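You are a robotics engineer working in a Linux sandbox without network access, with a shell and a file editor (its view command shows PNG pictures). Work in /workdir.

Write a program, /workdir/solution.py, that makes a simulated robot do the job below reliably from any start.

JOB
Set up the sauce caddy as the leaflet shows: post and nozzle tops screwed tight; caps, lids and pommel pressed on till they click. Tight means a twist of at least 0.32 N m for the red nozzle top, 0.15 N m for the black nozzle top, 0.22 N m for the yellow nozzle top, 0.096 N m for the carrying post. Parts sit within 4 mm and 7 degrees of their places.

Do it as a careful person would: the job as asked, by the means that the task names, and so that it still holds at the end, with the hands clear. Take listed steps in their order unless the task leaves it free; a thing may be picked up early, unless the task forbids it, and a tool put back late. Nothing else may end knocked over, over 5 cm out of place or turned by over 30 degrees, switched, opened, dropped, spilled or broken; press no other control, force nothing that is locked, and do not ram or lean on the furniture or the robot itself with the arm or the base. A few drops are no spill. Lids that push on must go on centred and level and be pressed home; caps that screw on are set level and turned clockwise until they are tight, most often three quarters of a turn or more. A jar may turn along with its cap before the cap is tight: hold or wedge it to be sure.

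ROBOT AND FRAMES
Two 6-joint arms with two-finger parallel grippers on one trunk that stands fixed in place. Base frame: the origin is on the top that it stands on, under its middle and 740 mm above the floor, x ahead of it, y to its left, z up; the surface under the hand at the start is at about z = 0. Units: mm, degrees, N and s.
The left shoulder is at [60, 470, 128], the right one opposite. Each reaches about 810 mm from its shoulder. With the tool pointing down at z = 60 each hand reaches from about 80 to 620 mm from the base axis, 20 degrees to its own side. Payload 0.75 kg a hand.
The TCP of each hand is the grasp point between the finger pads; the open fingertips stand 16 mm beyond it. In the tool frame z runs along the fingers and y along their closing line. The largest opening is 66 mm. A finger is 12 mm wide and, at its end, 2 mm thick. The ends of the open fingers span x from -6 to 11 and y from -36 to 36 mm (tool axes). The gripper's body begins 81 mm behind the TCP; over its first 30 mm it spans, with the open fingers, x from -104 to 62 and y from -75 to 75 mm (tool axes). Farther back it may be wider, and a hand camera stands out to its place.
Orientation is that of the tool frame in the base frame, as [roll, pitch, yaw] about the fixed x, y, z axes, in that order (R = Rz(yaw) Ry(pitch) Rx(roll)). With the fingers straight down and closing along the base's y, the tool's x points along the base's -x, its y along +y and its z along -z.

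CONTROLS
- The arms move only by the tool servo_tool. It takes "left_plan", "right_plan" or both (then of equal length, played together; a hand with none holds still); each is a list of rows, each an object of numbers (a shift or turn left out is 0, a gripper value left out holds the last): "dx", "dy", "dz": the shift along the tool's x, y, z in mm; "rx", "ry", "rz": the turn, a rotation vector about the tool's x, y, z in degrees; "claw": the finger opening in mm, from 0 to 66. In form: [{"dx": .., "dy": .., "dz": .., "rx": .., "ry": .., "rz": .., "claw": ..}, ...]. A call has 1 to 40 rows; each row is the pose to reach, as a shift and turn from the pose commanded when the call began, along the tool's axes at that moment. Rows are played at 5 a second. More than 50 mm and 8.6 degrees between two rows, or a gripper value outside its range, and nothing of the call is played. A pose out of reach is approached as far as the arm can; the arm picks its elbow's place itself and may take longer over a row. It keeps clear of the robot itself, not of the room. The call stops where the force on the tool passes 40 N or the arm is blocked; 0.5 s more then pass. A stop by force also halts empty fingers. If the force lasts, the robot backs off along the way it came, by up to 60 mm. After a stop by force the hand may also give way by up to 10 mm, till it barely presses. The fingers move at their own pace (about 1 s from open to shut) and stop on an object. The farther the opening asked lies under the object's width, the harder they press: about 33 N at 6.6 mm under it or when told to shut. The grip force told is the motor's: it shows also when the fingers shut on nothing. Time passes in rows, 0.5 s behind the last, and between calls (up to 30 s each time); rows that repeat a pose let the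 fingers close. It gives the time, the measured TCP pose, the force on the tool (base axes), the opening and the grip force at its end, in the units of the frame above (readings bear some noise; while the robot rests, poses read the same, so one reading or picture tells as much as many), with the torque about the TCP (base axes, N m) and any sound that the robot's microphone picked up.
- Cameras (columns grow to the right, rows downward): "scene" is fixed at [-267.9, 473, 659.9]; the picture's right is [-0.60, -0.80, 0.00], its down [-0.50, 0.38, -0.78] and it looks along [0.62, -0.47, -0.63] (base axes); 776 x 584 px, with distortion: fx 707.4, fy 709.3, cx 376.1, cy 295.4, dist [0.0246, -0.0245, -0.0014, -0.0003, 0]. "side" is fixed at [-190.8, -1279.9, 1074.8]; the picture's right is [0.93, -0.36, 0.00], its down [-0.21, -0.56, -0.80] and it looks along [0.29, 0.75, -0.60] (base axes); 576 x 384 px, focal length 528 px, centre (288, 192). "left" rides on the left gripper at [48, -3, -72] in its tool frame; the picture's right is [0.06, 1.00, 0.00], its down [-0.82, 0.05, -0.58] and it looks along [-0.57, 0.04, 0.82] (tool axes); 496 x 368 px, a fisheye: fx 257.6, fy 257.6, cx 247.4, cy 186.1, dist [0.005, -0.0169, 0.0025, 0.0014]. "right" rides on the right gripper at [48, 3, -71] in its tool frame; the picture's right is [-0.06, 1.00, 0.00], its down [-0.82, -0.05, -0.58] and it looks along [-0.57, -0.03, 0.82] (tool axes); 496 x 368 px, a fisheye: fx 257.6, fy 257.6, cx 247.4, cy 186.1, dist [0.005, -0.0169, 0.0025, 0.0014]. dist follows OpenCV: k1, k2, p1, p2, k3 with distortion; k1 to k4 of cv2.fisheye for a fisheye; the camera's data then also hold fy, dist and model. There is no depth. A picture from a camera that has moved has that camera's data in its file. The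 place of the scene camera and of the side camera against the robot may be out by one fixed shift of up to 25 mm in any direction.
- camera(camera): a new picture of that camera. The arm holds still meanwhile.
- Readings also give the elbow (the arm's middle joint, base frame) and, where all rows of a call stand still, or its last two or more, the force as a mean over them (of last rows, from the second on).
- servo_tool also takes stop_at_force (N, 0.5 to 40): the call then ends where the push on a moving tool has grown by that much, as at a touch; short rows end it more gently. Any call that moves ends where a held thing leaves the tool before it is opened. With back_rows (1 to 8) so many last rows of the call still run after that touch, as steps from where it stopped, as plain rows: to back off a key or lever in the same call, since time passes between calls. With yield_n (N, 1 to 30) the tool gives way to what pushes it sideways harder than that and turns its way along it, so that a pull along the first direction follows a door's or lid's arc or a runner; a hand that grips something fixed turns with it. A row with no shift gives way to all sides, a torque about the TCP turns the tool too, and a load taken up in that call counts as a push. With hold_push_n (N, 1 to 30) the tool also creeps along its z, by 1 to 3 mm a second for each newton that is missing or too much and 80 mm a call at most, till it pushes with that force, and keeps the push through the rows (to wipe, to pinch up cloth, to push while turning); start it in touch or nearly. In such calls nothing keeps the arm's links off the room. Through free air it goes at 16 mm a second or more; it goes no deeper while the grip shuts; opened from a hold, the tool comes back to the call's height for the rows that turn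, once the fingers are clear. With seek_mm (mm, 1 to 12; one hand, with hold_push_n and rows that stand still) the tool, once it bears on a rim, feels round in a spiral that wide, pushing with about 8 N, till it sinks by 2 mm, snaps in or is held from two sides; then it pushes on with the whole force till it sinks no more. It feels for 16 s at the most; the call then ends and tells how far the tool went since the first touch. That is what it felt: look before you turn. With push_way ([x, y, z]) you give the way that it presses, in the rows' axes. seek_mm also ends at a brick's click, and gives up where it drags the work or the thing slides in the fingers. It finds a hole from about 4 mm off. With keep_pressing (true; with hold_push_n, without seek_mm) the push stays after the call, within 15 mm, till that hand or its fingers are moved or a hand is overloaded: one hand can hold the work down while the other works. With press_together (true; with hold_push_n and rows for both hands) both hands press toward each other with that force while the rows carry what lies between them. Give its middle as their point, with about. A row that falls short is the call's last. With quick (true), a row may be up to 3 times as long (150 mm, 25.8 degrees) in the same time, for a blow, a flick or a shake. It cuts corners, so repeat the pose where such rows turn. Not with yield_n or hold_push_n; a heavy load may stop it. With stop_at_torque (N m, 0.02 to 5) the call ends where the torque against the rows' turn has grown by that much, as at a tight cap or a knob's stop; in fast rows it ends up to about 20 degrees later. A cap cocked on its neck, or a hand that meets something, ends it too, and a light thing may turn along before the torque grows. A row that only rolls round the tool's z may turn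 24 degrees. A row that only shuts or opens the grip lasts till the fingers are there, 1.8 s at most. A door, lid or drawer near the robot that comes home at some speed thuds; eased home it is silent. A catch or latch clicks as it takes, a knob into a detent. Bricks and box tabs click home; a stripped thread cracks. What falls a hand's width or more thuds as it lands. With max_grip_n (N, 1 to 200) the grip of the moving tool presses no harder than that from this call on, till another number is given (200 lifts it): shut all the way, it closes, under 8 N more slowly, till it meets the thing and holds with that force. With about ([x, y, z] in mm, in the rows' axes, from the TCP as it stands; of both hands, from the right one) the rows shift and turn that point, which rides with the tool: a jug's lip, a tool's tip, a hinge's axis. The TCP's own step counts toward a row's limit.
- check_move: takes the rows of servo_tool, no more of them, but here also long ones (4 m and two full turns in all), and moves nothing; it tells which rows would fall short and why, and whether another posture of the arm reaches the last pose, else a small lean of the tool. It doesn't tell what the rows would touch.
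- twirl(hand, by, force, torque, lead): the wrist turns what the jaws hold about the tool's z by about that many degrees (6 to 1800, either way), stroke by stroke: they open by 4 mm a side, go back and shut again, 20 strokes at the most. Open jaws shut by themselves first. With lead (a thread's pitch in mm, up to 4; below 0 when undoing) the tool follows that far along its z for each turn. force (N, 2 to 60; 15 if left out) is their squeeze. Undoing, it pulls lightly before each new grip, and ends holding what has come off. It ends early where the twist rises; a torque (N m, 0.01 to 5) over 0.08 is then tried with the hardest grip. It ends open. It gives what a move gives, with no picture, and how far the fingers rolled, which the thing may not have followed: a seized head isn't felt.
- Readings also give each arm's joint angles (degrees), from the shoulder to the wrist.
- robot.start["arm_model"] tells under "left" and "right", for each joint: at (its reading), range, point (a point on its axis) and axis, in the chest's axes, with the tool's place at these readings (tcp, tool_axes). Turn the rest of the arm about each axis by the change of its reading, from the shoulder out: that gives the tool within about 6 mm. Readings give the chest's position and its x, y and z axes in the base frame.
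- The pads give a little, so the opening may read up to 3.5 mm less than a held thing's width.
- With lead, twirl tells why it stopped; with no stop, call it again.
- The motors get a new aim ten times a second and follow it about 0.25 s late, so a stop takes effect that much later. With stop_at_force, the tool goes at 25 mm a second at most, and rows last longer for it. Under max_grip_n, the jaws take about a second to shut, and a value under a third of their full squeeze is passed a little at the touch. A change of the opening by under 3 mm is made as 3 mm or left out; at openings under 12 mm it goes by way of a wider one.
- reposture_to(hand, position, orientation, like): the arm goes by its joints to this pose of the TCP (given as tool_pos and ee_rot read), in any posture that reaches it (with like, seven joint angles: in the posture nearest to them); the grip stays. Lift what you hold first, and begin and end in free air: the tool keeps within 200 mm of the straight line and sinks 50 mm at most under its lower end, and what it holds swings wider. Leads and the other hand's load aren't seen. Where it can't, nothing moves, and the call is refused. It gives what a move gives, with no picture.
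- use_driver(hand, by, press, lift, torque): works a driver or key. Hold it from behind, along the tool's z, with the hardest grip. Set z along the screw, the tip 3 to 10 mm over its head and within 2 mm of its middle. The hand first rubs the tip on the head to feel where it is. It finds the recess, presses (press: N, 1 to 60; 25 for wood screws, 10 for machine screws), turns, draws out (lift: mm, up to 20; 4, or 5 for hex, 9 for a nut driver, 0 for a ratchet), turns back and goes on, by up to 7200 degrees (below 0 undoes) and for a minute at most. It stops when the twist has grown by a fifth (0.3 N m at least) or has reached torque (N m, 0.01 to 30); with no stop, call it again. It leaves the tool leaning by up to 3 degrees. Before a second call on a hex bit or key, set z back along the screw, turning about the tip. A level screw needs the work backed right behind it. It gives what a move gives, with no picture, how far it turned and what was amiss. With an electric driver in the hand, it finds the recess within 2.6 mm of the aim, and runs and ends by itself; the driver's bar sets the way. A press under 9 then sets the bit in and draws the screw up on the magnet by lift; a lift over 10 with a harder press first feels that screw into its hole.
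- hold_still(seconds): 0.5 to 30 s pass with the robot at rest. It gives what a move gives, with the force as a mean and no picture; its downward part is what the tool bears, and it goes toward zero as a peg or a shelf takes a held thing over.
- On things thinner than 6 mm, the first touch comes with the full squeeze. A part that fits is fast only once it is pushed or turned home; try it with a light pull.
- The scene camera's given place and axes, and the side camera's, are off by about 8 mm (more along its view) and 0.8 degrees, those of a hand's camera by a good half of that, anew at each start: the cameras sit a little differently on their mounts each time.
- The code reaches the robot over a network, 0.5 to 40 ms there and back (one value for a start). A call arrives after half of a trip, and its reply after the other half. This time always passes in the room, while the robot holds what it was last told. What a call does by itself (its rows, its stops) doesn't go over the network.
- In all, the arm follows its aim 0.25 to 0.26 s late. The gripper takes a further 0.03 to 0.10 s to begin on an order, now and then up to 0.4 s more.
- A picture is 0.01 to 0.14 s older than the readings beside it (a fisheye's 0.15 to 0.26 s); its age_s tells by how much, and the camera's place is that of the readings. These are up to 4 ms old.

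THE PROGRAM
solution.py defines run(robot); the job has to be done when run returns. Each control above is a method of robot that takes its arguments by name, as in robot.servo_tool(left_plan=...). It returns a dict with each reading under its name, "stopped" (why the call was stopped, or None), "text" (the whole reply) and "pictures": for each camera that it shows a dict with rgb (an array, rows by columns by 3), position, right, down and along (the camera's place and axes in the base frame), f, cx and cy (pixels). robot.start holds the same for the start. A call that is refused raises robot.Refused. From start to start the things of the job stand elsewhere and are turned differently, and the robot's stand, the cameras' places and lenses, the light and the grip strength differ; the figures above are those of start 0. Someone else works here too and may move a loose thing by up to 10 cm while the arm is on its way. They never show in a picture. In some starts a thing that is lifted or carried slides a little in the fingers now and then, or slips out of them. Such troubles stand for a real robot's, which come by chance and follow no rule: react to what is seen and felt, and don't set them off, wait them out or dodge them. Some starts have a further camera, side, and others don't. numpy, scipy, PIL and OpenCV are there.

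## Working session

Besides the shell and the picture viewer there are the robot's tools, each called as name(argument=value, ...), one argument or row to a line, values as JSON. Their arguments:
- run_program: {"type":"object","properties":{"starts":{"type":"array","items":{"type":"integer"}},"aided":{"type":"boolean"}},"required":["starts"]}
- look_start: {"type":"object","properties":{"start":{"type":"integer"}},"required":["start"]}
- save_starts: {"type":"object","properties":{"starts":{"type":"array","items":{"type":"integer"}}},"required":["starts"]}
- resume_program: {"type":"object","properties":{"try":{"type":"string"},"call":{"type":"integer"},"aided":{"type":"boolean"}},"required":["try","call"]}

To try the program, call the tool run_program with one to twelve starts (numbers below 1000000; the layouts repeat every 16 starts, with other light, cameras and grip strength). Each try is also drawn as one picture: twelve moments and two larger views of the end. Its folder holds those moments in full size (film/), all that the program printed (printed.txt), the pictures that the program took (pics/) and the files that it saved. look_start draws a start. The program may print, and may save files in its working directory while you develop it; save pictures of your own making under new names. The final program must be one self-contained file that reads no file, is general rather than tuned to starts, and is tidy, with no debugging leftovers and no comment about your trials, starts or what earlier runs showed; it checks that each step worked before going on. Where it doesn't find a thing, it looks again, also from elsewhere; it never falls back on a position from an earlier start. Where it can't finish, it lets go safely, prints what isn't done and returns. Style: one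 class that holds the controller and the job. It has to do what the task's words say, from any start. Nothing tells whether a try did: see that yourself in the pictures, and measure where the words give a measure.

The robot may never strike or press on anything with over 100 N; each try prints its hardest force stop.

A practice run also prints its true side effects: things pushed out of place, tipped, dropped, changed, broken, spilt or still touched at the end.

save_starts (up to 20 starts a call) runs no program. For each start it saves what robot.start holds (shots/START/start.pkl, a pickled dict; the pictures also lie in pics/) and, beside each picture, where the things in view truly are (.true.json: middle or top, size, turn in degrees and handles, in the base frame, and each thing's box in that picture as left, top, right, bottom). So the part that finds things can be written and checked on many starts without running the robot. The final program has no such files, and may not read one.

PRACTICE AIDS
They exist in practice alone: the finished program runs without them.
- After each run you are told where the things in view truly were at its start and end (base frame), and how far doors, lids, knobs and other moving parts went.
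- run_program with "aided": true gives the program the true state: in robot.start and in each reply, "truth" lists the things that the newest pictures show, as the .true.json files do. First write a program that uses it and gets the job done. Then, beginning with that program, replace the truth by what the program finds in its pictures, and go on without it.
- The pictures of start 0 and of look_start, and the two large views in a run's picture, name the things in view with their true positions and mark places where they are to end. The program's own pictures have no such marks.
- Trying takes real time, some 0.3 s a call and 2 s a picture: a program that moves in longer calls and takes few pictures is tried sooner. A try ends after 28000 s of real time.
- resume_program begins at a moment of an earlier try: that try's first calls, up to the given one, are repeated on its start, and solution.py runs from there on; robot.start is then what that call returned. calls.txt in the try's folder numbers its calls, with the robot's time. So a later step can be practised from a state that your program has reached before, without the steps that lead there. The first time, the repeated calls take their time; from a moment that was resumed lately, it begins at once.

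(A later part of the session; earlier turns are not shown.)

run_program(
  starts=[85,86,87,88,89,90,91,92,93,94,95,96],
  aided=false,
)

```text
start 85: the program ran to its end; ended at 1060 s after 732 calls; force stops 0; side effects: none; picture: runs/051_start85/film.png
truly, at the start (base frame, mm): red squeeze bottle middle [466.0, 82.0, 66.0], turned 5.0 degrees; black squeeze bottle middle [437.0, 213.0, 66.0], turned 178.0 degrees; yellow squeeze bottle middle [148.0, 287.0, 57.0], turned 16.0 degrees; green relish pot middle [457.0, -325.0, 31.0], turned -90.0 degrees; relish spoon middle [477.0, 10.0, 60.0], turned -90.0 degrees; orange relish pot middle [277.0, -325.0, 31.0], turned -90.0 degrees; relish spoon middle [477.0, -40.0, 60.0], turned -90.0 degrees; blue relish pot middle [367.0, -325.0, 31.0], turned -90.0 degrees; relish spoon middle [477.0, -90.0, 60.0], turned -90.0 degrees; red nozzle top middle [422.0, 148.0, 31.0], turned -90.0 degrees; red tip cap middle [207.0, 126.0, 7.0], turned 1.0 degrees; black nozzle top middle [277.0, 168.0, 31.0], turned -90.0 degrees; black tip cap middle [373.0, 327.0, 7.0], turned -118.0 degrees; yellow nozzle top middle [367.0, 168.0, 31.0], turned -90.0 degrees; yellow tip cap middle [489.0, 145.0, 16.0], turned 84.0 degrees; green pot lid middle [277.0, -425.0, 15.0], turned -90.0 degrees
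truly, at the end (base frame, mm): red squeeze bottle middle [376.0, 14.0, 72.0], turned -31.0 degrees; black squeeze bottle middle [377.0, -67.0, 72.0], turned 119.0 degrees; yellow squeeze bottle middle [377.0, -146.0, 72.0], turned -61.0 degrees; green relish pot middle [277.0, 16.0, 37.0], turned -44.0 degrees; relish spoon middle [380.0, -223.0, 66.0], turned -91.0 degrees; orange relish pot middle [276.0, -64.0, 37.0], turned -135.0 degrees; relish spoon middle [326.0, -223.0, 66.0], turned -87.0 degrees; blue relish pot middle [275.0, -147.0, 37.0], turned -61.0 degrees; relish spoon middle [270.0, -222.0, 66.0], turned -92.0 degrees; red nozzle top middle [376.0, 14.0, 138.0], turned -121.0 degrees; red tip cap middle [376.0, 14.0, 156.0], turned 106.0 degrees; black nozzle top middle [377.0, -67.0, 138.0], turned -116.0 degrees; black tip cap middle [377.0, -67.0, 156.0], turned 106.0 degrees; yellow nozzle top middle [377.0, -146.0, 138.0], turned -174.0 degrees; yellow tip cap middle [377.0, -146.0, 156.0], turned -72.0 degrees; green pot lid middle [277.0, 16.0, 56.0], turned -45.0 degrees
The caddy is set up.

start 86: the program ran to its end; ended at 1084 s after 756 calls; force stops 0; side effects: none; picture: runs/051_start86/film.png
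truly, at the start (base frame, mm): red squeeze bottle middle [464.0, 210.0, 66.0], turned -161.0 degrees; black squeeze bottle middle [443.0, 389.0, 57.0], turned 23.0 degrees; yellow squeeze bottle middle [168.0, 360.0, 57.0], turned -119.0 degrees; green relish pot middle [449.0, -280.0, 31.0], turned 158.0 degrees; relish spoon middle [477.0, 60.0, 60.0], turned -90.0 degrees; orange relish pot middle [277.0, -275.0, 31.0], turned -90.0 degrees; relish spoon middle [477.0, 10.0, 60.0], turned -90.0 degrees; blue relish pot middle [367.0, -275.0, 31.0], turned -90.0 degrees; relish spoon middle [477.0, -40.0, 60.0], turned -90.0 degrees; red nozzle top middle [455.0, 285.0, 31.0], turned -124.0 degrees; red tip cap middle [247.0, 138.0, 16.0], turned 36.0 degrees; black nozzle top middle [265.0, 373.0, 22.0], turned 116.0 degrees; black tip cap middle [436.0, 18.0, 16.0], turned -103.0 degrees; yellow nozzle top middle [390.0, 235.0, 31.0], turned -96.0 degrees; yellow tip cap middle [482.0, 113.0, 16.0], turned 134.0 degrees; green pot lid middle [198.0, -424.0, 6.0], turned -3.0 degrees
truly, at the end (base frame, mm): red squeeze bottle middle [374.0, 66.0, 72.0], turned 1.0 degrees; black squeeze bottle middle [374.0, -13.0, 72.0], turned 151.0 degrees; yellow squeeze bottle middle [375.0, -93.0, 72.0], turned 5.0 degrees; green relish pot middle [274.0, 67.0, 37.0], turned -157.0 degrees; relish spoon middle [382.0, -170.0, 66.0], turned -91.0 degrees; orange relish pot middle [274.0, -13.0, 37.0], turned -75.0 degrees; relish spoon middle [327.0, -172.0, 66.0], turned -92.0 degrees; blue relish pot middle [277.0, -95.0, 37.0], turned -62.0 degrees; relish spoon middle [273.0, -172.0, 66.0], turned -93.0 degrees; red nozzle top middle [374.0, 66.0, 138.0], turned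 28.0 degrees; red tip cap middle [374.0, 66.0, 156.0], turned 30.0 degrees; black nozzle top middle [374.0, -13.0, 138.0], turned -38.0 degrees; black tip cap middle [374.0, -13.0, 156.0], turned 139.0 degrees; yellow nozzle top middle [375.0, -93.0, 138.0], turned 34.0 degrees; yellow tip cap middle [375.0, -93.0, 156.0], turned 10.0 degrees; green pot lid middle [274.0, 67.0, 56.0], turned 176.0 degrees
yellow cap: the yellow cap is not where it was
The caddy is set up.

start 87: the program ran to its end; ended at 1150 s after 739 calls; force stops 0; side effects: none; picture: runs/051_start87/film.png
truly, at the start (base frame, mm): red squeeze bottle middle [291.0, 338.0, 66.0], turned -92.0 degrees; black squeeze bottle middle [425.0, 443.0, 57.0], turned -120.0 degrees; yellow squeeze bottle middle [78.0, 249.0, 57.0], turned 150.0 degrees; green relish pot middle [357.0, -225.0, 31.0], turned -90.0 degrees; relish spoon middle [377.0, 110.0, 60.0], turned -90.0 degrees; orange relish pot middle [164.0, -204.0, 31.0], turned -143.0 degrees; relish spoon middle [377.0, 60.0, 60.0], turned -90.0 degrees; blue relish pot middle [267.0, -225.0, 31.0], turned -90.0 degrees; relish spoon middle [377.0, 10.0, 60.0], turned -90.0 degrees; red nozzle top middle [330.0, 221.0, 31.0], turned 174.0 degrees; red tip cap middle [115.0, 153.0, 9.0], turned -133.0 degrees; black nozzle top middle [182.0, 422.0, 22.0], turned -93.0 degrees; black tip cap middle [290.0, 289.0, 16.0], turned 125.0 degrees; yellow nozzle top middle [364.0, 327.0, 31.0], turned -114.0 degrees; yellow tip cap middle [404.0, 375.0, 16.0], turned 152.0 degrees; green pot lid middle [-36.0, -303.0, 6.0], turned -173.0 degrees
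truly, at the end (base frame, mm): red squeeze bottle middle [275.0, 116.0, 72.0], turned 60.0 degrees; black squeeze bottle middle [277.0, 37.0, 72.0], turned 59.0 degrees; yellow squeeze bottle middle [279.0, -43.0, 72.0], turned -31.0 degrees; green relish pot middle [174.0, 114.0, 37.0], turned -45.0 degrees; relish spoon middle [284.0, -119.0, 66.0], turned -92.0 degrees; orange relish pot middle [175.0, 37.0, 37.0], turned -129.0 degrees; relish spoon middle [229.0, -120.0, 66.0], turned -89.0 degrees; blue relish pot middle [178.0, -45.0, 37.0], turned -75.0 degrees; relish spoon middle [174.0, -121.0, 66.0], turned -92.0 degrees; red nozzle top middle [275.0, 116.0, 138.0], turned -13.0 degrees; red tip cap middle [275.0, 116.0, 156.0], turned -55.0 degrees; black nozzle top middle [277.0, 37.0, 138.0], turned 146.0 degrees; black tip cap middle [277.0, 37.0, 156.0], turned 120.0 degrees; yellow nozzle top middle [279.0, -43.0, 138.0], turned 173.0 degrees; yellow tip cap middle [279.0, -43.0, 156.0], turned 113.0 degrees; green pot lid middle [174.0, 114.0, 56.0], turned -38.0 degrees
yellow cap: the fingers missed the yellow cap
red nozzle: the red nozzle is not where it was
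yellow cap: the yellow cap has slipped out
The caddy is set up.

start 88: the program ran to its end; ended at 1055 s after 761 calls; force stops 0; side effects: none; picture: runs/051_start88/film.png
truly, at the start (base frame, mm): red squeeze bottle middle [511.0, 345.0, 57.0], turned -141.0 degrees; black squeeze bottle middle [458.0, 261.0, 66.0], turned 0.0 degrees; yellow squeeze bottle middle [285.0, 197.0, 66.0], turned -32.0 degrees; green relish pot middle [457.0, -325.0, 31.0], turned -90.0 degrees; relish spoon middle [477.0, 10.0, 60.0], turned -90.0 degrees; orange relish pot middle [268.0, -349.0, 31.0], turned 170.0 degrees; relish spoon middle [477.0, -40.0, 60.0], turned -90.0 degrees; blue relish pot middle [367.0, -325.0, 31.0], turned -90.0 degrees; relish spoon middle [477.0, -90.0, 60.0], turned -90.0 degrees; red nozzle top middle [418.0, 341.0, 22.0], turned -172.0 degrees; red tip cap middle [182.0, 29.0, 7.0], turned -143.0 degrees; black nozzle top middle [112.0, 280.0, 22.0], turned -168.0 degrees; black tip cap middle [482.0, 65.0, 16.0], turned -45.0 degrees; yellow nozzle top middle [383.0, 137.0, 31.0], turned 104.0 degrees; yellow tip cap middle [370.0, 258.0, 16.0], turned 113.0 degrees; green pot lid middle [277.0, -425.0, 15.0], turned -90.0 degrees
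truly, at the end (base frame, mm): red squeeze bottle middle [378.0, 13.0, 72.0], turned -1.0 degrees; black squeeze bottle middle [378.0, -66.0, 72.0], turned 147.0 degrees; yellow squeeze bottle middle [377.0, -145.0, 72.0], turned 88.0 degrees; green relish pot middle [278.0, 15.0, 37.0], turned -46.0 degrees; relish spoon middle [381.0, -223.0, 66.0], turned -91.0 degrees; orange relish pot middle [276.0, -64.0, 37.0], turned -161.0 degrees; relish spoon middle [325.0, -222.0, 66.0], turned -92.0 degrees; blue relish pot middle [275.0, -146.0, 37.0], turned -61.0 degrees; relish spoon middle [271.0, -222.0, 66.0], turned -92.0 degrees; red nozzle top middle [378.0, 13.0, 138.0], turned -9.0 degrees; red tip cap middle [378.0, 13.0, 156.0], turned 136.0 degrees; black nozzle top middle [378.0, -66.0, 138.0], turned 150.0 degrees; black tip cap middle [378.0, -66.0, 156.0], turned 12.0 degrees; yellow nozzle top middle [377.0, -145.0, 138.0], turned -129.0 degrees; green pot lid middle [278.0, 15.0, 56.0], turned -27.0 degrees; orange pot lid middle [276.0, -64.0, 56.0], turned -141.0 degrees
The caddy is set up.

start 89: the program ran to its end; ended at 1206 s after 840 calls; force stops 0; side effects: none; picture: runs/051_start89/film.png
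truly, at the start (base frame, mm): red squeeze bottle middle [408.0, 342.0, 66.0], turned 178.0 degrees; black squeeze bottle middle [434.0, 444.0, 57.0], turned -15.0 degrees; yellow squeeze bottle middle [89.0, 269.0, 57.0], turned 154.0 degrees; green relish pot middle [407.0, -225.0, 31.0], turned -90.0 degrees; relish spoon middle [427.0, 110.0, 60.0], turned -90.0 degrees; orange relish pot middle [227.0, -225.0, 31.0], turned -90.0 degrees; relish spoon middle [427.0, 60.0, 60.0], turned -90.0 degrees; blue relish pot middle [323.0, -244.0, 31.0], turned 83.0 degrees; relish spoon middle [427.0, 10.0, 60.0], turned -90.0 degrees; red nozzle top middle [401.0, 205.0, 31.0], turned -17.0 degrees; red tip cap middle [146.0, 223.0, 7.0], turned -85.0 degrees; black nozzle top middle [224.0, 286.0, 31.0], turned -91.0 degrees; black tip cap middle [323.0, 411.0, 7.0], turned -5.0 degrees; yellow nozzle top middle [329.0, 221.0, 31.0], turned -97.0 degrees; yellow tip cap middle [453.0, 178.0, 16.0], turned 174.0 degrees; green pot lid middle [225.0, -313.0, 15.0], turned 52.0 degrees
truly, at the end (base frame, mm): red squeeze bottle middle [327.0, 115.0, 72.0], turned -32.0 degrees; black squeeze bottle middle [326.0, 34.0, 72.0], turned 117.0 degrees; yellow squeeze bottle middle [326.0, -45.0, 72.0], turned 138.0 degrees; green relish pot middle [227.0, 115.0, 37.0], turned -61.0 degrees; relish spoon middle [329.0, -122.0, 66.0], turned -92.0 degrees; orange relish pot middle [225.0, 35.0, 37.0], turned 19.0 degrees; relish spoon middle [275.0, -121.0, 66.0], turned -91.0 degrees; blue relish pot middle [225.0, -45.0, 37.0], turned 96.0 degrees; relish spoon middle [220.0, -121.0, 66.0], turned -91.0 degrees; red nozzle top middle [327.0, 115.0, 138.0], turned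 160.0 degrees; red tip cap middle [327.0, 115.0, 156.0], turned 87.0 degrees; black nozzle top middle [326.0, 34.0, 138.0], turned 87.0 degrees; black tip cap middle [326.0, 34.0, 156.0], turned 91.0 degrees; yellow nozzle top middle [326.0, -45.0, 138.0], turned -139.0 degrees; yellow tip cap middle [326.0, -45.0, 156.0], turned 121.0 degrees; green pot lid middle [227.0, 115.0, 56.0], turned 97.0 degrees
red nozzle: the red nozzle is not where it was
The caddy is set up.

start 90: the program ran to its end; ended at 1521 s after 924 calls; force stops 0; side effects: none; picture: runs/051_start90/film.png
truly, at the start (base frame, mm): red squeeze bottle middle [476.0, 393.0, 57.0], turned -156.0 degrees; black squeeze bottle middle [431.0, 245.0, 66.0], turned -123.0 degrees; yellow squeeze bottle middle [141.0, 250.0, 57.0], turned 120.0 degrees; green relish pot middle [393.0, -280.0, 31.0], turned -7.0 degrees; relish spoon middle [427.0, 60.0, 60.0], turned -90.0 degrees; orange relish pot middle [227.0, -275.0, 31.0], turned -90.0 degrees; relish spoon middle [427.0, 10.0, 60.0], turned -90.0 degrees; blue relish pot middle [317.0, -275.0, 31.0], turned -90.0 degrees; relish spoon middle [427.0, -40.0, 60.0], turned -90.0 degrees; red nozzle top middle [345.0, 288.0, 31.0], turned -80.0 degrees; red tip cap middle [143.0, 49.0, 7.0], turned 19.0 degrees; black nozzle top middle [227.0, 218.0, 31.0], turned -90.0 degrees; black tip cap middle [315.0, 373.0, 7.0], turned 158.0 degrees; yellow nozzle top middle [317.0, 218.0, 31.0], turned -90.0 degrees; yellow tip cap middle [391.0, 172.0, 16.0], turned -68.0 degrees; green pot lid middle [227.0, -392.0, 15.0], turned -22.0 degrees
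truly, at the end (base frame, mm): red squeeze bottle middle [326.0, 65.0, 72.0], turned -12.0 degrees; black squeeze bottle middle [329.0, -33.0, 84.0], turned 62.0 degrees; yellow squeeze bottle middle [326.0, -95.0, 72.0], turned -59.0 degrees; green relish pot middle [225.0, 63.0, 37.0], turned 38.0 degrees; relish spoon middle [332.0, -172.0, 66.0], turned -92.0 degrees; orange relish pot middle [226.0, -14.0, 37.0], turned -76.0 degrees; relish spoon middle [277.0, -171.0, 66.0], turned -92.0 degrees; blue relish pot middle [226.0, -95.0, 37.0], turned -29.0 degrees; relish spoon middle [222.0, -172.0, 66.0], turned -92.0 degrees; red nozzle top middle [326.0, 65.0, 138.0], turned 87.0 degrees; red tip cap middle [326.0, 65.0, 156.0], turned -27.0 degrees; black nozzle top middle [335.0, -61.0, 145.0], turned 157.0 degrees; black tip cap middle [125.0, -75.0, 9.0], turned -156.0 degrees; yellow nozzle top middle [326.0, -95.0, 138.0], turned 126.0 degrees; yellow tip cap middle [326.0, -95.0, 156.0], turned 26.0 degrees; green pot lid middle [225.0, 63.0, 56.0], turned 52.0 degrees
black cap: the black cap is not where it was
black nozzle: the black nozzle is not between the fingers
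black nozzle: the black nozzle is nowhere to be seen
black nozzle: the black nozzle is nowhere to be seen
black nozzle: the black nozzle is nowhere to be seen
black nozzle: the black nozzle is nowhere to be seen
black nozzle: the black nozzle is not where it was
black nozzle: the black nozzle is not where it was
black nozzle: the black nozzle is nowhere to be seen
black nozzle: the black nozzle is nowhere to be seen
black nozzle: the black nozzle is not where it was
black nozzle: the black nozzle is nowhere to be seen
black nozzle: the black nozzle is not where it was
Not done: black nozzle, black cap.

start 91: the program ran to its end; ended at 1075 s after 719 calls; force stops 0; side effects: none; picture: runs/051_start91/film.png
truly, at the start (base frame, mm): red squeeze bottle middle [368.0, 385.0, 66.0], turned -143.0 degrees; black squeeze bottle middle [471.0, 478.0, 57.0], turned 119.0 degrees; yellow squeeze bottle middle [100.0, 318.0, 57.0], turned 86.0 degrees; green relish pot middle [412.0, -148.0, 31.0], turned -79.0 degrees; relish spoon middle [427.0, 160.0, 60.0], turned -90.0 degrees; orange relish pot middle [227.0, -175.0, 31.0], turned -90.0 degrees; relish spoon middle [427.0, 110.0, 60.0], turned -90.0 degrees; blue relish pot middle [317.0, -175.0, 31.0], turned -90.0 degrees; relish spoon middle [427.0, 60.0, 60.0], turned -90.0 degrees; red nozzle top middle [407.0, 318.0, 31.0], turned -90.0 degrees; red tip cap middle [206.0, 271.0, 16.0], turned 56.0 degrees; black nozzle top middle [256.0, 393.0, 31.0], turned -68.0 degrees; black tip cap middle [433.0, 379.0, 16.0], turned -70.0 degrees; yellow nozzle top middle [317.0, 318.0, 31.0], turned -90.0 degrees; yellow tip cap middle [333.0, 249.0, 16.0], turned -164.0 degrees; green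 pot lid middle [45.0, -314.0, 6.0], turned -86.0 degrees
truly, at the end (base frame, mm): red squeeze bottle middle [322.0, 169.0, 72.0], turned 25.0 degrees; black squeeze bottle middle [324.0, 91.0, 72.0], turned -121.0 degrees; yellow squeeze bottle middle [324.0, 9.0, 72.0], turned 62.0 degrees; green relish pot middle [221.0, 167.0, 37.0], turned -33.0 degrees; relish spoon middle [332.0, -67.0, 66.0], turned -90.0 degrees; orange relish pot middle [222.0, 89.0, 37.0], turned -91.0 degrees; relish spoon middle [276.0, -67.0, 66.0], turned -91.0 degrees; blue relish pot middle [226.0, 8.0, 37.0], turned -45.0 degrees; relish spoon middle [221.0, -68.0, 66.0], turned -90.0 degrees; red nozzle top middle [322.0, 169.0, 138.0], turned 80.0 degrees; red tip cap middle [322.0, 169.0, 156.0], turned 124.0 degrees; black nozzle top middle [324.0, 91.0, 138.0], turned 80.0 degrees; black tip cap middle [324.0, 91.0, 156.0], turned 146.0 degrees; yellow nozzle top middle [324.0, 9.0, 138.0], turned 166.0 degrees; yellow tip cap middle [324.0, 9.0, 156.0], turned 68.0 degrees; green pot lid middle [221.0, 167.0, 56.0], turned 49.0 degrees
yellow cap: the yellow cap is not where it was
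The caddy is set up.

start 92: the program ran to its end; ended at 1090 s after 804 calls; force stops 0; side effects: none; picture: runs/051_start92/film.png
truly, at the start (base frame, mm): red squeeze bottle middle [520.0, 445.0, 57.0], turned -170.0 degrees; black squeeze bottle middle [436.0, 441.0, 57.0], turned 146.0 degrees; yellow squeeze bottle middle [165.0, 248.0, 57.0], turned -111.0 degrees; green relish pot middle [457.0, -225.0, 31.0], turned -90.0 degrees; relish spoon middle [477.0, 110.0, 60.0], turned -90.0 degrees; orange relish pot middle [277.0, -225.0, 31.0], turned -90.0 degrees; relish spoon middle [477.0, 60.0, 60.0], turned -90.0 degrees; blue relish pot middle [367.0, -225.0, 31.0], turned -90.0 degrees; relish spoon middle [477.0, 10.0, 60.0], turned -90.0 degrees; red nozzle top middle [371.0, 324.0, 31.0], turned 96.0 degrees; red tip cap middle [203.0, 192.0, 7.0], turned 80.0 degrees; black nozzle top middle [167.0, 357.0, 22.0], turned -174.0 degrees; black tip cap middle [410.0, 190.0, 16.0], turned 5.0 degrees; yellow nozzle top middle [390.0, 264.0, 31.0], turned -3.0 degrees; yellow tip cap middle [365.0, 424.0, 7.0], turned 75.0 degrees; green pot lid middle [122.0, -330.0, 6.0], turned 32.0 degrees
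truly, at the end (base frame, mm): red squeeze bottle middle [378.0, 114.0, 72.0], turned -30.0 degrees; black squeeze bottle middle [377.0, 34.0, 72.0], turned -61.0 degrees; yellow squeeze bottle middle [378.0, -44.0, 72.0], turned 119.0 degrees; green relish pot middle [277.0, 114.0, 37.0], turned -60.0 degrees; relish spoon middle [382.0, -121.0, 66.0], turned -92.0 degrees; orange relish pot middle [277.0, 36.0, 37.0], turned 15.0 degrees; relish spoon middle [327.0, -121.0, 66.0], turned -90.0 degrees; blue relish pot middle [278.0, -46.0, 37.0], turned -75.0 degrees; relish spoon middle [272.0, -122.0, 66.0], turned -89.0 degrees; red nozzle top middle [378.0, 114.0, 138.0], turned -104.0 degrees; red tip cap middle [378.0, 114.0, 156.0], turned 81.0 degrees; black nozzle top middle [377.0, 34.0, 138.0], turned 125.0 degrees; black tip cap middle [377.0, 34.0, 156.0], turned 108.0 degrees; yellow nozzle top middle [378.0, -44.0, 138.0], turned 175.0 degrees; yellow tip cap middle [378.0, -44.0, 156.0], turned 41.0 degrees; green pot lid middle [277.0, 114.0, 56.0], turned 169.0 degrees
yellow nozzle: the yellow nozzle is not where it was
The caddy is set up.

start 93: the program ran to its end; ended at 1106 s after 773 calls; force stops 0; side effects: none; picture: runs/051_start93/film.png
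truly, at the start (base frame, mm): red squeeze bottle middle [422.0, 294.0, 66.0], turned -103.0 degrees; black squeeze bottle middle [375.0, 409.0, 57.0], turned 0.0 degrees; yellow squeeze bottle middle [100.0, 335.0, 57.0], turned 103.0 degrees; green relish pot middle [451.0, -307.0, 31.0], turned 15.0 degrees; relish spoon middle [441.0, 46.0, 60.0], turned -90.0 degrees; orange relish pot middle [241.0, -289.0, 31.0], turned -90.0 degrees; relish spoon middle [441.0, -4.0, 60.0], turned -90.0 degrees; blue relish pot middle [363.0, -283.0, 31.0], turned -58.0 degrees; relish spoon middle [441.0, -54.0, 60.0], turned -90.0 degrees; red nozzle top middle [393.0, 223.0, 31.0], turned 71.0 degrees; red tip cap middle [273.0, 124.0, 16.0], turned -71.0 degrees; black nozzle top middle [256.0, 231.0, 31.0], turned 156.0 degrees; black tip cap middle [479.0, 363.0, 7.0], turned -78.0 degrees; yellow nozzle top middle [331.0, 204.0, 31.0], turned -90.0 degrees; yellow tip cap middle [415.0, 81.0, 16.0], turned 93.0 degrees; green pot lid middle [241.0, -389.0, 15.0], turned -90.0 degrees
truly, at the end (base frame, mm): red squeeze bottle middle [342.0, 49.0, 72.0], turned 57.0 degrees; black squeeze bottle middle [341.0, -30.0, 72.0], turned 118.0 degrees; yellow squeeze bottle middle [342.0, -108.0, 72.0], turned -93.0 degrees; green relish pot middle [241.0, 51.0, 37.0], turned 76.0 degrees; relish spoon middle [345.0, -187.0, 66.0], turned -86.0 degrees; orange relish pot middle [239.0, -29.0, 37.0], turned -75.0 degrees; relish spoon middle [290.0, -186.0, 66.0], turned -91.0 degrees; blue relish pot middle [240.0, -111.0, 37.0], turned -28.0 degrees; relish spoon middle [235.0, -186.0, 66.0], turned -91.0 degrees; red nozzle top middle [342.0, 49.0, 138.0], turned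 -111.0 degrees; red tip cap middle [342.0, 49.0, 156.0], turned 89.0 degrees; black nozzle top middle [341.0, -30.0, 138.0], turned -42.0 degrees; black tip cap middle [341.0, -30.0, 156.0], turned 77.0 degrees; yellow nozzle top middle [342.0, -108.0, 138.0], turned 34.0 degrees; yellow tip cap middle [342.0, -108.0, 156.0], turned 53.0 degrees; green pot lid middle [241.0, 51.0, 56.0], turned -45.0 degrees
blue lid: the blue lid is not where it was
The caddy is set up.

start 94: the program ran to its end; ended at 1003 s after 721 calls; force stops 0; side effects: none; picture: runs/051_start94/film.png
truly, at the start (base frame, mm): red squeeze bottle middle [414.0, 217.0, 66.0], turned 127.0 degrees; black squeeze bottle middle [453.0, 428.0, 57.0], turned 37.0 degrees; yellow squeeze bottle middle [232.0, 272.0, 66.0], turned -94.0 degrees; green relish pot middle [437.0, -223.0, 31.0], turned 125.0 degrees; relish spoon middle [427.0, 110.0, 60.0], turned -90.0 degrees; orange relish pot middle [215.0, -291.0, 31.0], turned 82.0 degrees; relish spoon middle [427.0, 60.0, 60.0], turned -90.0 degrees; blue relish pot middle [351.0, -234.0, 31.0], turned -152.0 degrees; relish spoon middle [427.0, 10.0, 60.0], turned -90.0 degrees; red nozzle top middle [428.0, 338.0, 31.0], turned -129.0 degrees; red tip cap middle [193.0, 216.0, 16.0], turned 105.0 degrees; black nozzle top middle [61.0, 296.0, 22.0], turned -117.0 degrees; black tip cap middle [326.0, 443.0, 7.0], turned -121.0 degrees; yellow nozzle top middle [317.0, 268.0, 31.0], turned -90.0 degrees; yellow tip cap middle [342.0, 179.0, 16.0], turned 53.0 degrees; green pot lid middle [257.0, -453.0, 6.0], turned -78.0 degrees
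truly, at the end (base frame, mm): red squeeze bottle middle [328.0, 110.0, 72.0], turned -64.0 degrees; black squeeze bottle middle [326.0, 30.0, 72.0], turned -124.0 degrees; yellow squeeze bottle middle [325.0, -47.0, 72.0], turned 177.0 degrees; green relish pot middle [227.0, 111.0, 37.0], turned 170.0 degrees; relish spoon middle [329.0, -125.0, 66.0], turned -91.0 degrees; orange relish pot middle [225.0, 33.0, 37.0], turned 98.0 degrees; relish spoon middle [275.0, -125.0, 66.0], turned -91.0 degrees; blue relish pot middle [225.0, -48.0, 37.0], turned -137.0 degrees; relish spoon middle [219.0, -125.0, 66.0], turned -92.0 degrees; red nozzle top middle [328.0, 110.0, 138.0], turned 33.0 degrees; red tip cap middle [328.0, 110.0, 156.0], turned 81.0 degrees; black nozzle top middle [326.0, 30.0, 138.0], turned 23.0 degrees; black tip cap middle [326.0, 30.0, 156.0], turned 166.0 degrees; yellow nozzle top middle [325.0, -47.0, 138.0], turned 57.0 degrees; yellow tip cap middle [325.0, -47.0, 156.0], turned 29.0 degrees; green pot lid middle [227.0, 111.0, 56.0], turned 42.0 degrees
yellow nozzle: the yellow nozzle is not where it was
The caddy is set up.

start 95: the program ran to its end; ended at 1102 s after 778 calls; force stops 0; side effects: none; picture: runs/051_start95/film.png
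truly, at the start (base frame, mm): red squeeze bottle middle [388.0, 270.0, 66.0], turned 125.0 degrees; black squeeze bottle middle [264.0, 439.0, 57.0], turned 99.0 degrees; yellow squeeze bottle middle [182.0, 295.0, 66.0], turned 161.0 degrees; green relish pot middle [357.0, -225.0, 31.0], turned -90.0 degrees; relish spoon middle [377.0, 110.0, 60.0], turned -90.0 degrees; orange relish pot middle [162.0, -226.0, 31.0], turned -109.0 degrees; relish spoon middle [377.0, 60.0, 60.0], turned -90.0 degrees; blue relish pot middle [285.0, -203.0, 31.0], turned -36.0 degrees; relish spoon middle [377.0, 10.0, 60.0], turned -90.0 degrees; red nozzle top middle [364.0, 358.0, 31.0], turned -95.0 degrees; red tip cap middle [172.0, 220.0, 16.0], turned 126.0 degrees; black nozzle top middle [93.0, 335.0, 22.0], turned -147.0 degrees; black tip cap middle [335.0, 143.0, 16.0], turned 40.0 degrees; yellow nozzle top middle [272.0, 242.0, 31.0], turned -33.0 degrees; yellow tip cap middle [369.0, 156.0, 16.0], turned 171.0 degrees; green pot lid middle [177.0, -325.0, 15.0], turned -90.0 degrees
truly, at the end (base frame, mm): red squeeze bottle middle [278.0, 113.0, 72.0], turned -65.0 degrees; black squeeze bottle middle [278.0, 33.0, 72.0], turned -121.0 degrees; yellow squeeze bottle middle [277.0, -46.0, 72.0], turned -33.0 degrees; green relish pot middle [176.0, 114.0, 37.0], turned -47.0 degrees; relish spoon middle [282.0, -123.0, 66.0], turned -92.0 degrees; orange relish pot middle [176.0, 32.0, 37.0], turned -95.0 degrees; relish spoon middle [226.0, -124.0, 66.0], turned -92.0 degrees; blue relish pot middle [177.0, -47.0, 37.0], turned -22.0 degrees; relish spoon middle [171.0, -124.0, 66.0], turned -92.0 degrees; red nozzle top middle [278.0, 113.0, 138.0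], turned 68.0 degrees; red tip cap middle [278.0, 113.0, 156.0], turned 155.0 degrees; black nozzle top middle [278.0, 33.0, 138.0], turned 115.0 degrees; black tip cap middle [278.0, 33.0, 156.0], turned 125.0 degrees; yellow nozzle top middle [277.0, -46.0, 138.0], turned -87.0 degrees; yellow tip cap middle [277.0, -46.0, 156.0], turned -111.0 degrees; green pot lid middle [176.0, 114.0, 56.0], turned -1.0 degrees
The caddy is set up.

start 96: the program ran to its end; ended at 1042 s after 764 calls; force stops 0; side effects: none; picture: runs/051_start96/film.png
truly, at the start (base frame, mm): red squeeze bottle middle [328.0, 292.0, 66.0], turned -123.0 degrees; black squeeze bottle middle [392.0, 144.0, 66.0], turned 96.0 degrees; yellow squeeze bottle middle [133.0, 331.0, 57.0], turned -159.0 degrees; green relish pot middle [407.0, -275.0, 31.0], turned -90.0 degrees; relish spoon middle [427.0, 60.0, 60.0], turned -90.0 degrees; orange relish pot middle [212.0, -292.0, 31.0], turned -44.0 degrees; relish spoon middle [427.0, 10.0, 60.0], turned -90.0 degrees; blue relish pot middle [341.0, -260.0, 31.0], turned -5.0 degrees; relish spoon middle [427.0, -40.0, 60.0], turned -90.0 degrees; red nozzle top middle [407.0, 218.0, 31.0], turned -90.0 degrees; red tip cap middle [154.0, 141.0, 7.0], turned 59.0 degrees; black nozzle top middle [205.0, 224.0, 31.0], turned 33.0 degrees; black tip cap middle [398.0, 368.0, 7.0], turned -128.0 degrees; yellow nozzle top middle [317.0, 218.0, 31.0], turned -90.0 degrees; yellow tip cap middle [362.0, 375.0, 7.0], turned 38.0 degrees; green pot lid middle [219.0, -373.0, 15.0], turned -177.0 degrees
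truly, at the end (base frame, mm): red squeeze bottle middle [328.0, 63.0, 72.0], turned 27.0 degrees; black squeeze bottle middle [327.0, -15.0, 72.0], turned -1.0 degrees; yellow squeeze bottle middle [327.0, -95.0, 72.0], turned -1.0 degrees; green relish pot middle [225.0, 64.0, 37.0], turned -45.0 degrees; relish spoon middle [331.0, -173.0, 66.0], turned -89.0 degrees; orange relish pot middle [227.0, -17.0, 37.0], turned -27.0 degrees; relish spoon middle [276.0, -173.0, 66.0], turned -92.0 degrees; blue relish pot middle [227.0, -96.0, 37.0], turned 26.0 degrees; relish spoon middle [221.0, -173.0, 66.0], turned -92.0 degrees; red nozzle top middle [328.0, 63.0, 138.0], turned 80.0 degrees; red tip cap middle [328.0, 63.0, 156.0], turned 107.0 degrees; black nozzle top middle [327.0, -15.0, 138.0], turned -110.0 degrees; black tip cap middle [327.0, -15.0, 156.0], turned 107.0 degrees; yellow nozzle top middle [327.0, -95.0, 138.0], turned 59.0 degrees; yellow tip cap middle [327.0, -95.0, 156.0], turned 50.0 degrees; green pot lid middle [225.0, 64.0, 56.0], turned -132.0 degrees
The caddy is set up.
```

```bash
cd /workdir; ls; wc -l src/*; cmp solution.py tmp/solution_051.py && echo same
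```

```text
dev
pics
runs
shots
solution.py
src
start0
tmp
      0 src/__pycache__
    148 src/a_geo.py
    438 src/b_vision.py
    255 src/c_sense.py
    344 src/d_move.py
    497 src/e_job.py
    416 src/f_steps.py
   2098 total
samewc: src/__pycache__: Is a directory
```

```bash
cd /workdir/dev; export OMP_NUM_THREADS=1 OPENBLAS_NUM_THREADS=1; cat ends.py; python ends.py 051_start{85..96}; ls ../runs/051_start90 ../runs/051_start90/film; cat ../runs/051_start90/printed.txt
```

```text
"crops of the last film frame round the caddy"
import sys,glob,cv2,numpy as np
ims=[]
for r in sys.argv[1:]:
    im=cv2.imread(sorted(glob.glob(f'/workdir/runs/{r}/film/*.png'))[-1]);hsv=cv2.cvtColor(im,cv2.COLOR_BGR2HSV)
    m=cv2.inRange(hsv,(98,110,50),(120,255,255));m[:,:150]=0;m[:,-150:]=0
    n,l,s,c=cv2.connectedComponentsWithStats(m);H,W=m.shape
    k=1+np.argmax(s[1:,4]*np.exp(-np.hypot(c[1:,0]-W*.48,c[1:,1]-H*.55)/60)) if n>1 else 0
    x,y=(c[k]+[35,-15]) if n>1 else (W/2,H/2)
    z=cv2.resize(cv2.getRectSubPix(im,(170,170),(float(x),float(y))),(476,476),interpolation=cv2.INTER_CUBIC)
    cv2.putText(z,r,(5,20),0,.7,(0,255,255),2);ims.append(z)
while len(ims)%4: ims.append(0*ims[0])
cv2.imwrite('/workdir/tmp/a.png',np.vstack([np.hstack(ims[i:i+4]) for i in range(0,len(ims),4)]))
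../runs/051_start90:
calls.txt
film
film.png
pics
printed.txt
solution.py

../runs/051_start90/film:
00_0s.png
01_41s.png
02_101s.png
03_155s.png
04_231s.png
05_357s.png
06_499s.png
07_770s.png
08_905s.png
09_1057s.png
10_1305s.png
11_1521s.png
black cap: the black cap is not where it was
black nozzle: the black nozzle is not between the fingers
black nozzle: the black nozzle is nowhere to be seen
black nozzle: the black nozzle is nowhere to be seen
black nozzle: the black nozzle is nowhere to be seen
black nozzle: the black nozzle is nowhere to be seen
black nozzle: the black nozzle is not where it was
black nozzle: the black nozzle is not where it was
black nozzle: the black nozzle is nowhere to be seen
black nozzle: the black nozzle is nowhere to be seen
black nozzle: the black nozzle is not where it was
black nozzle: the black nozzle is nowhere to be seen
black nozzle: the black nozzle is not where it was
Not done: black nozzle, black cap.
```

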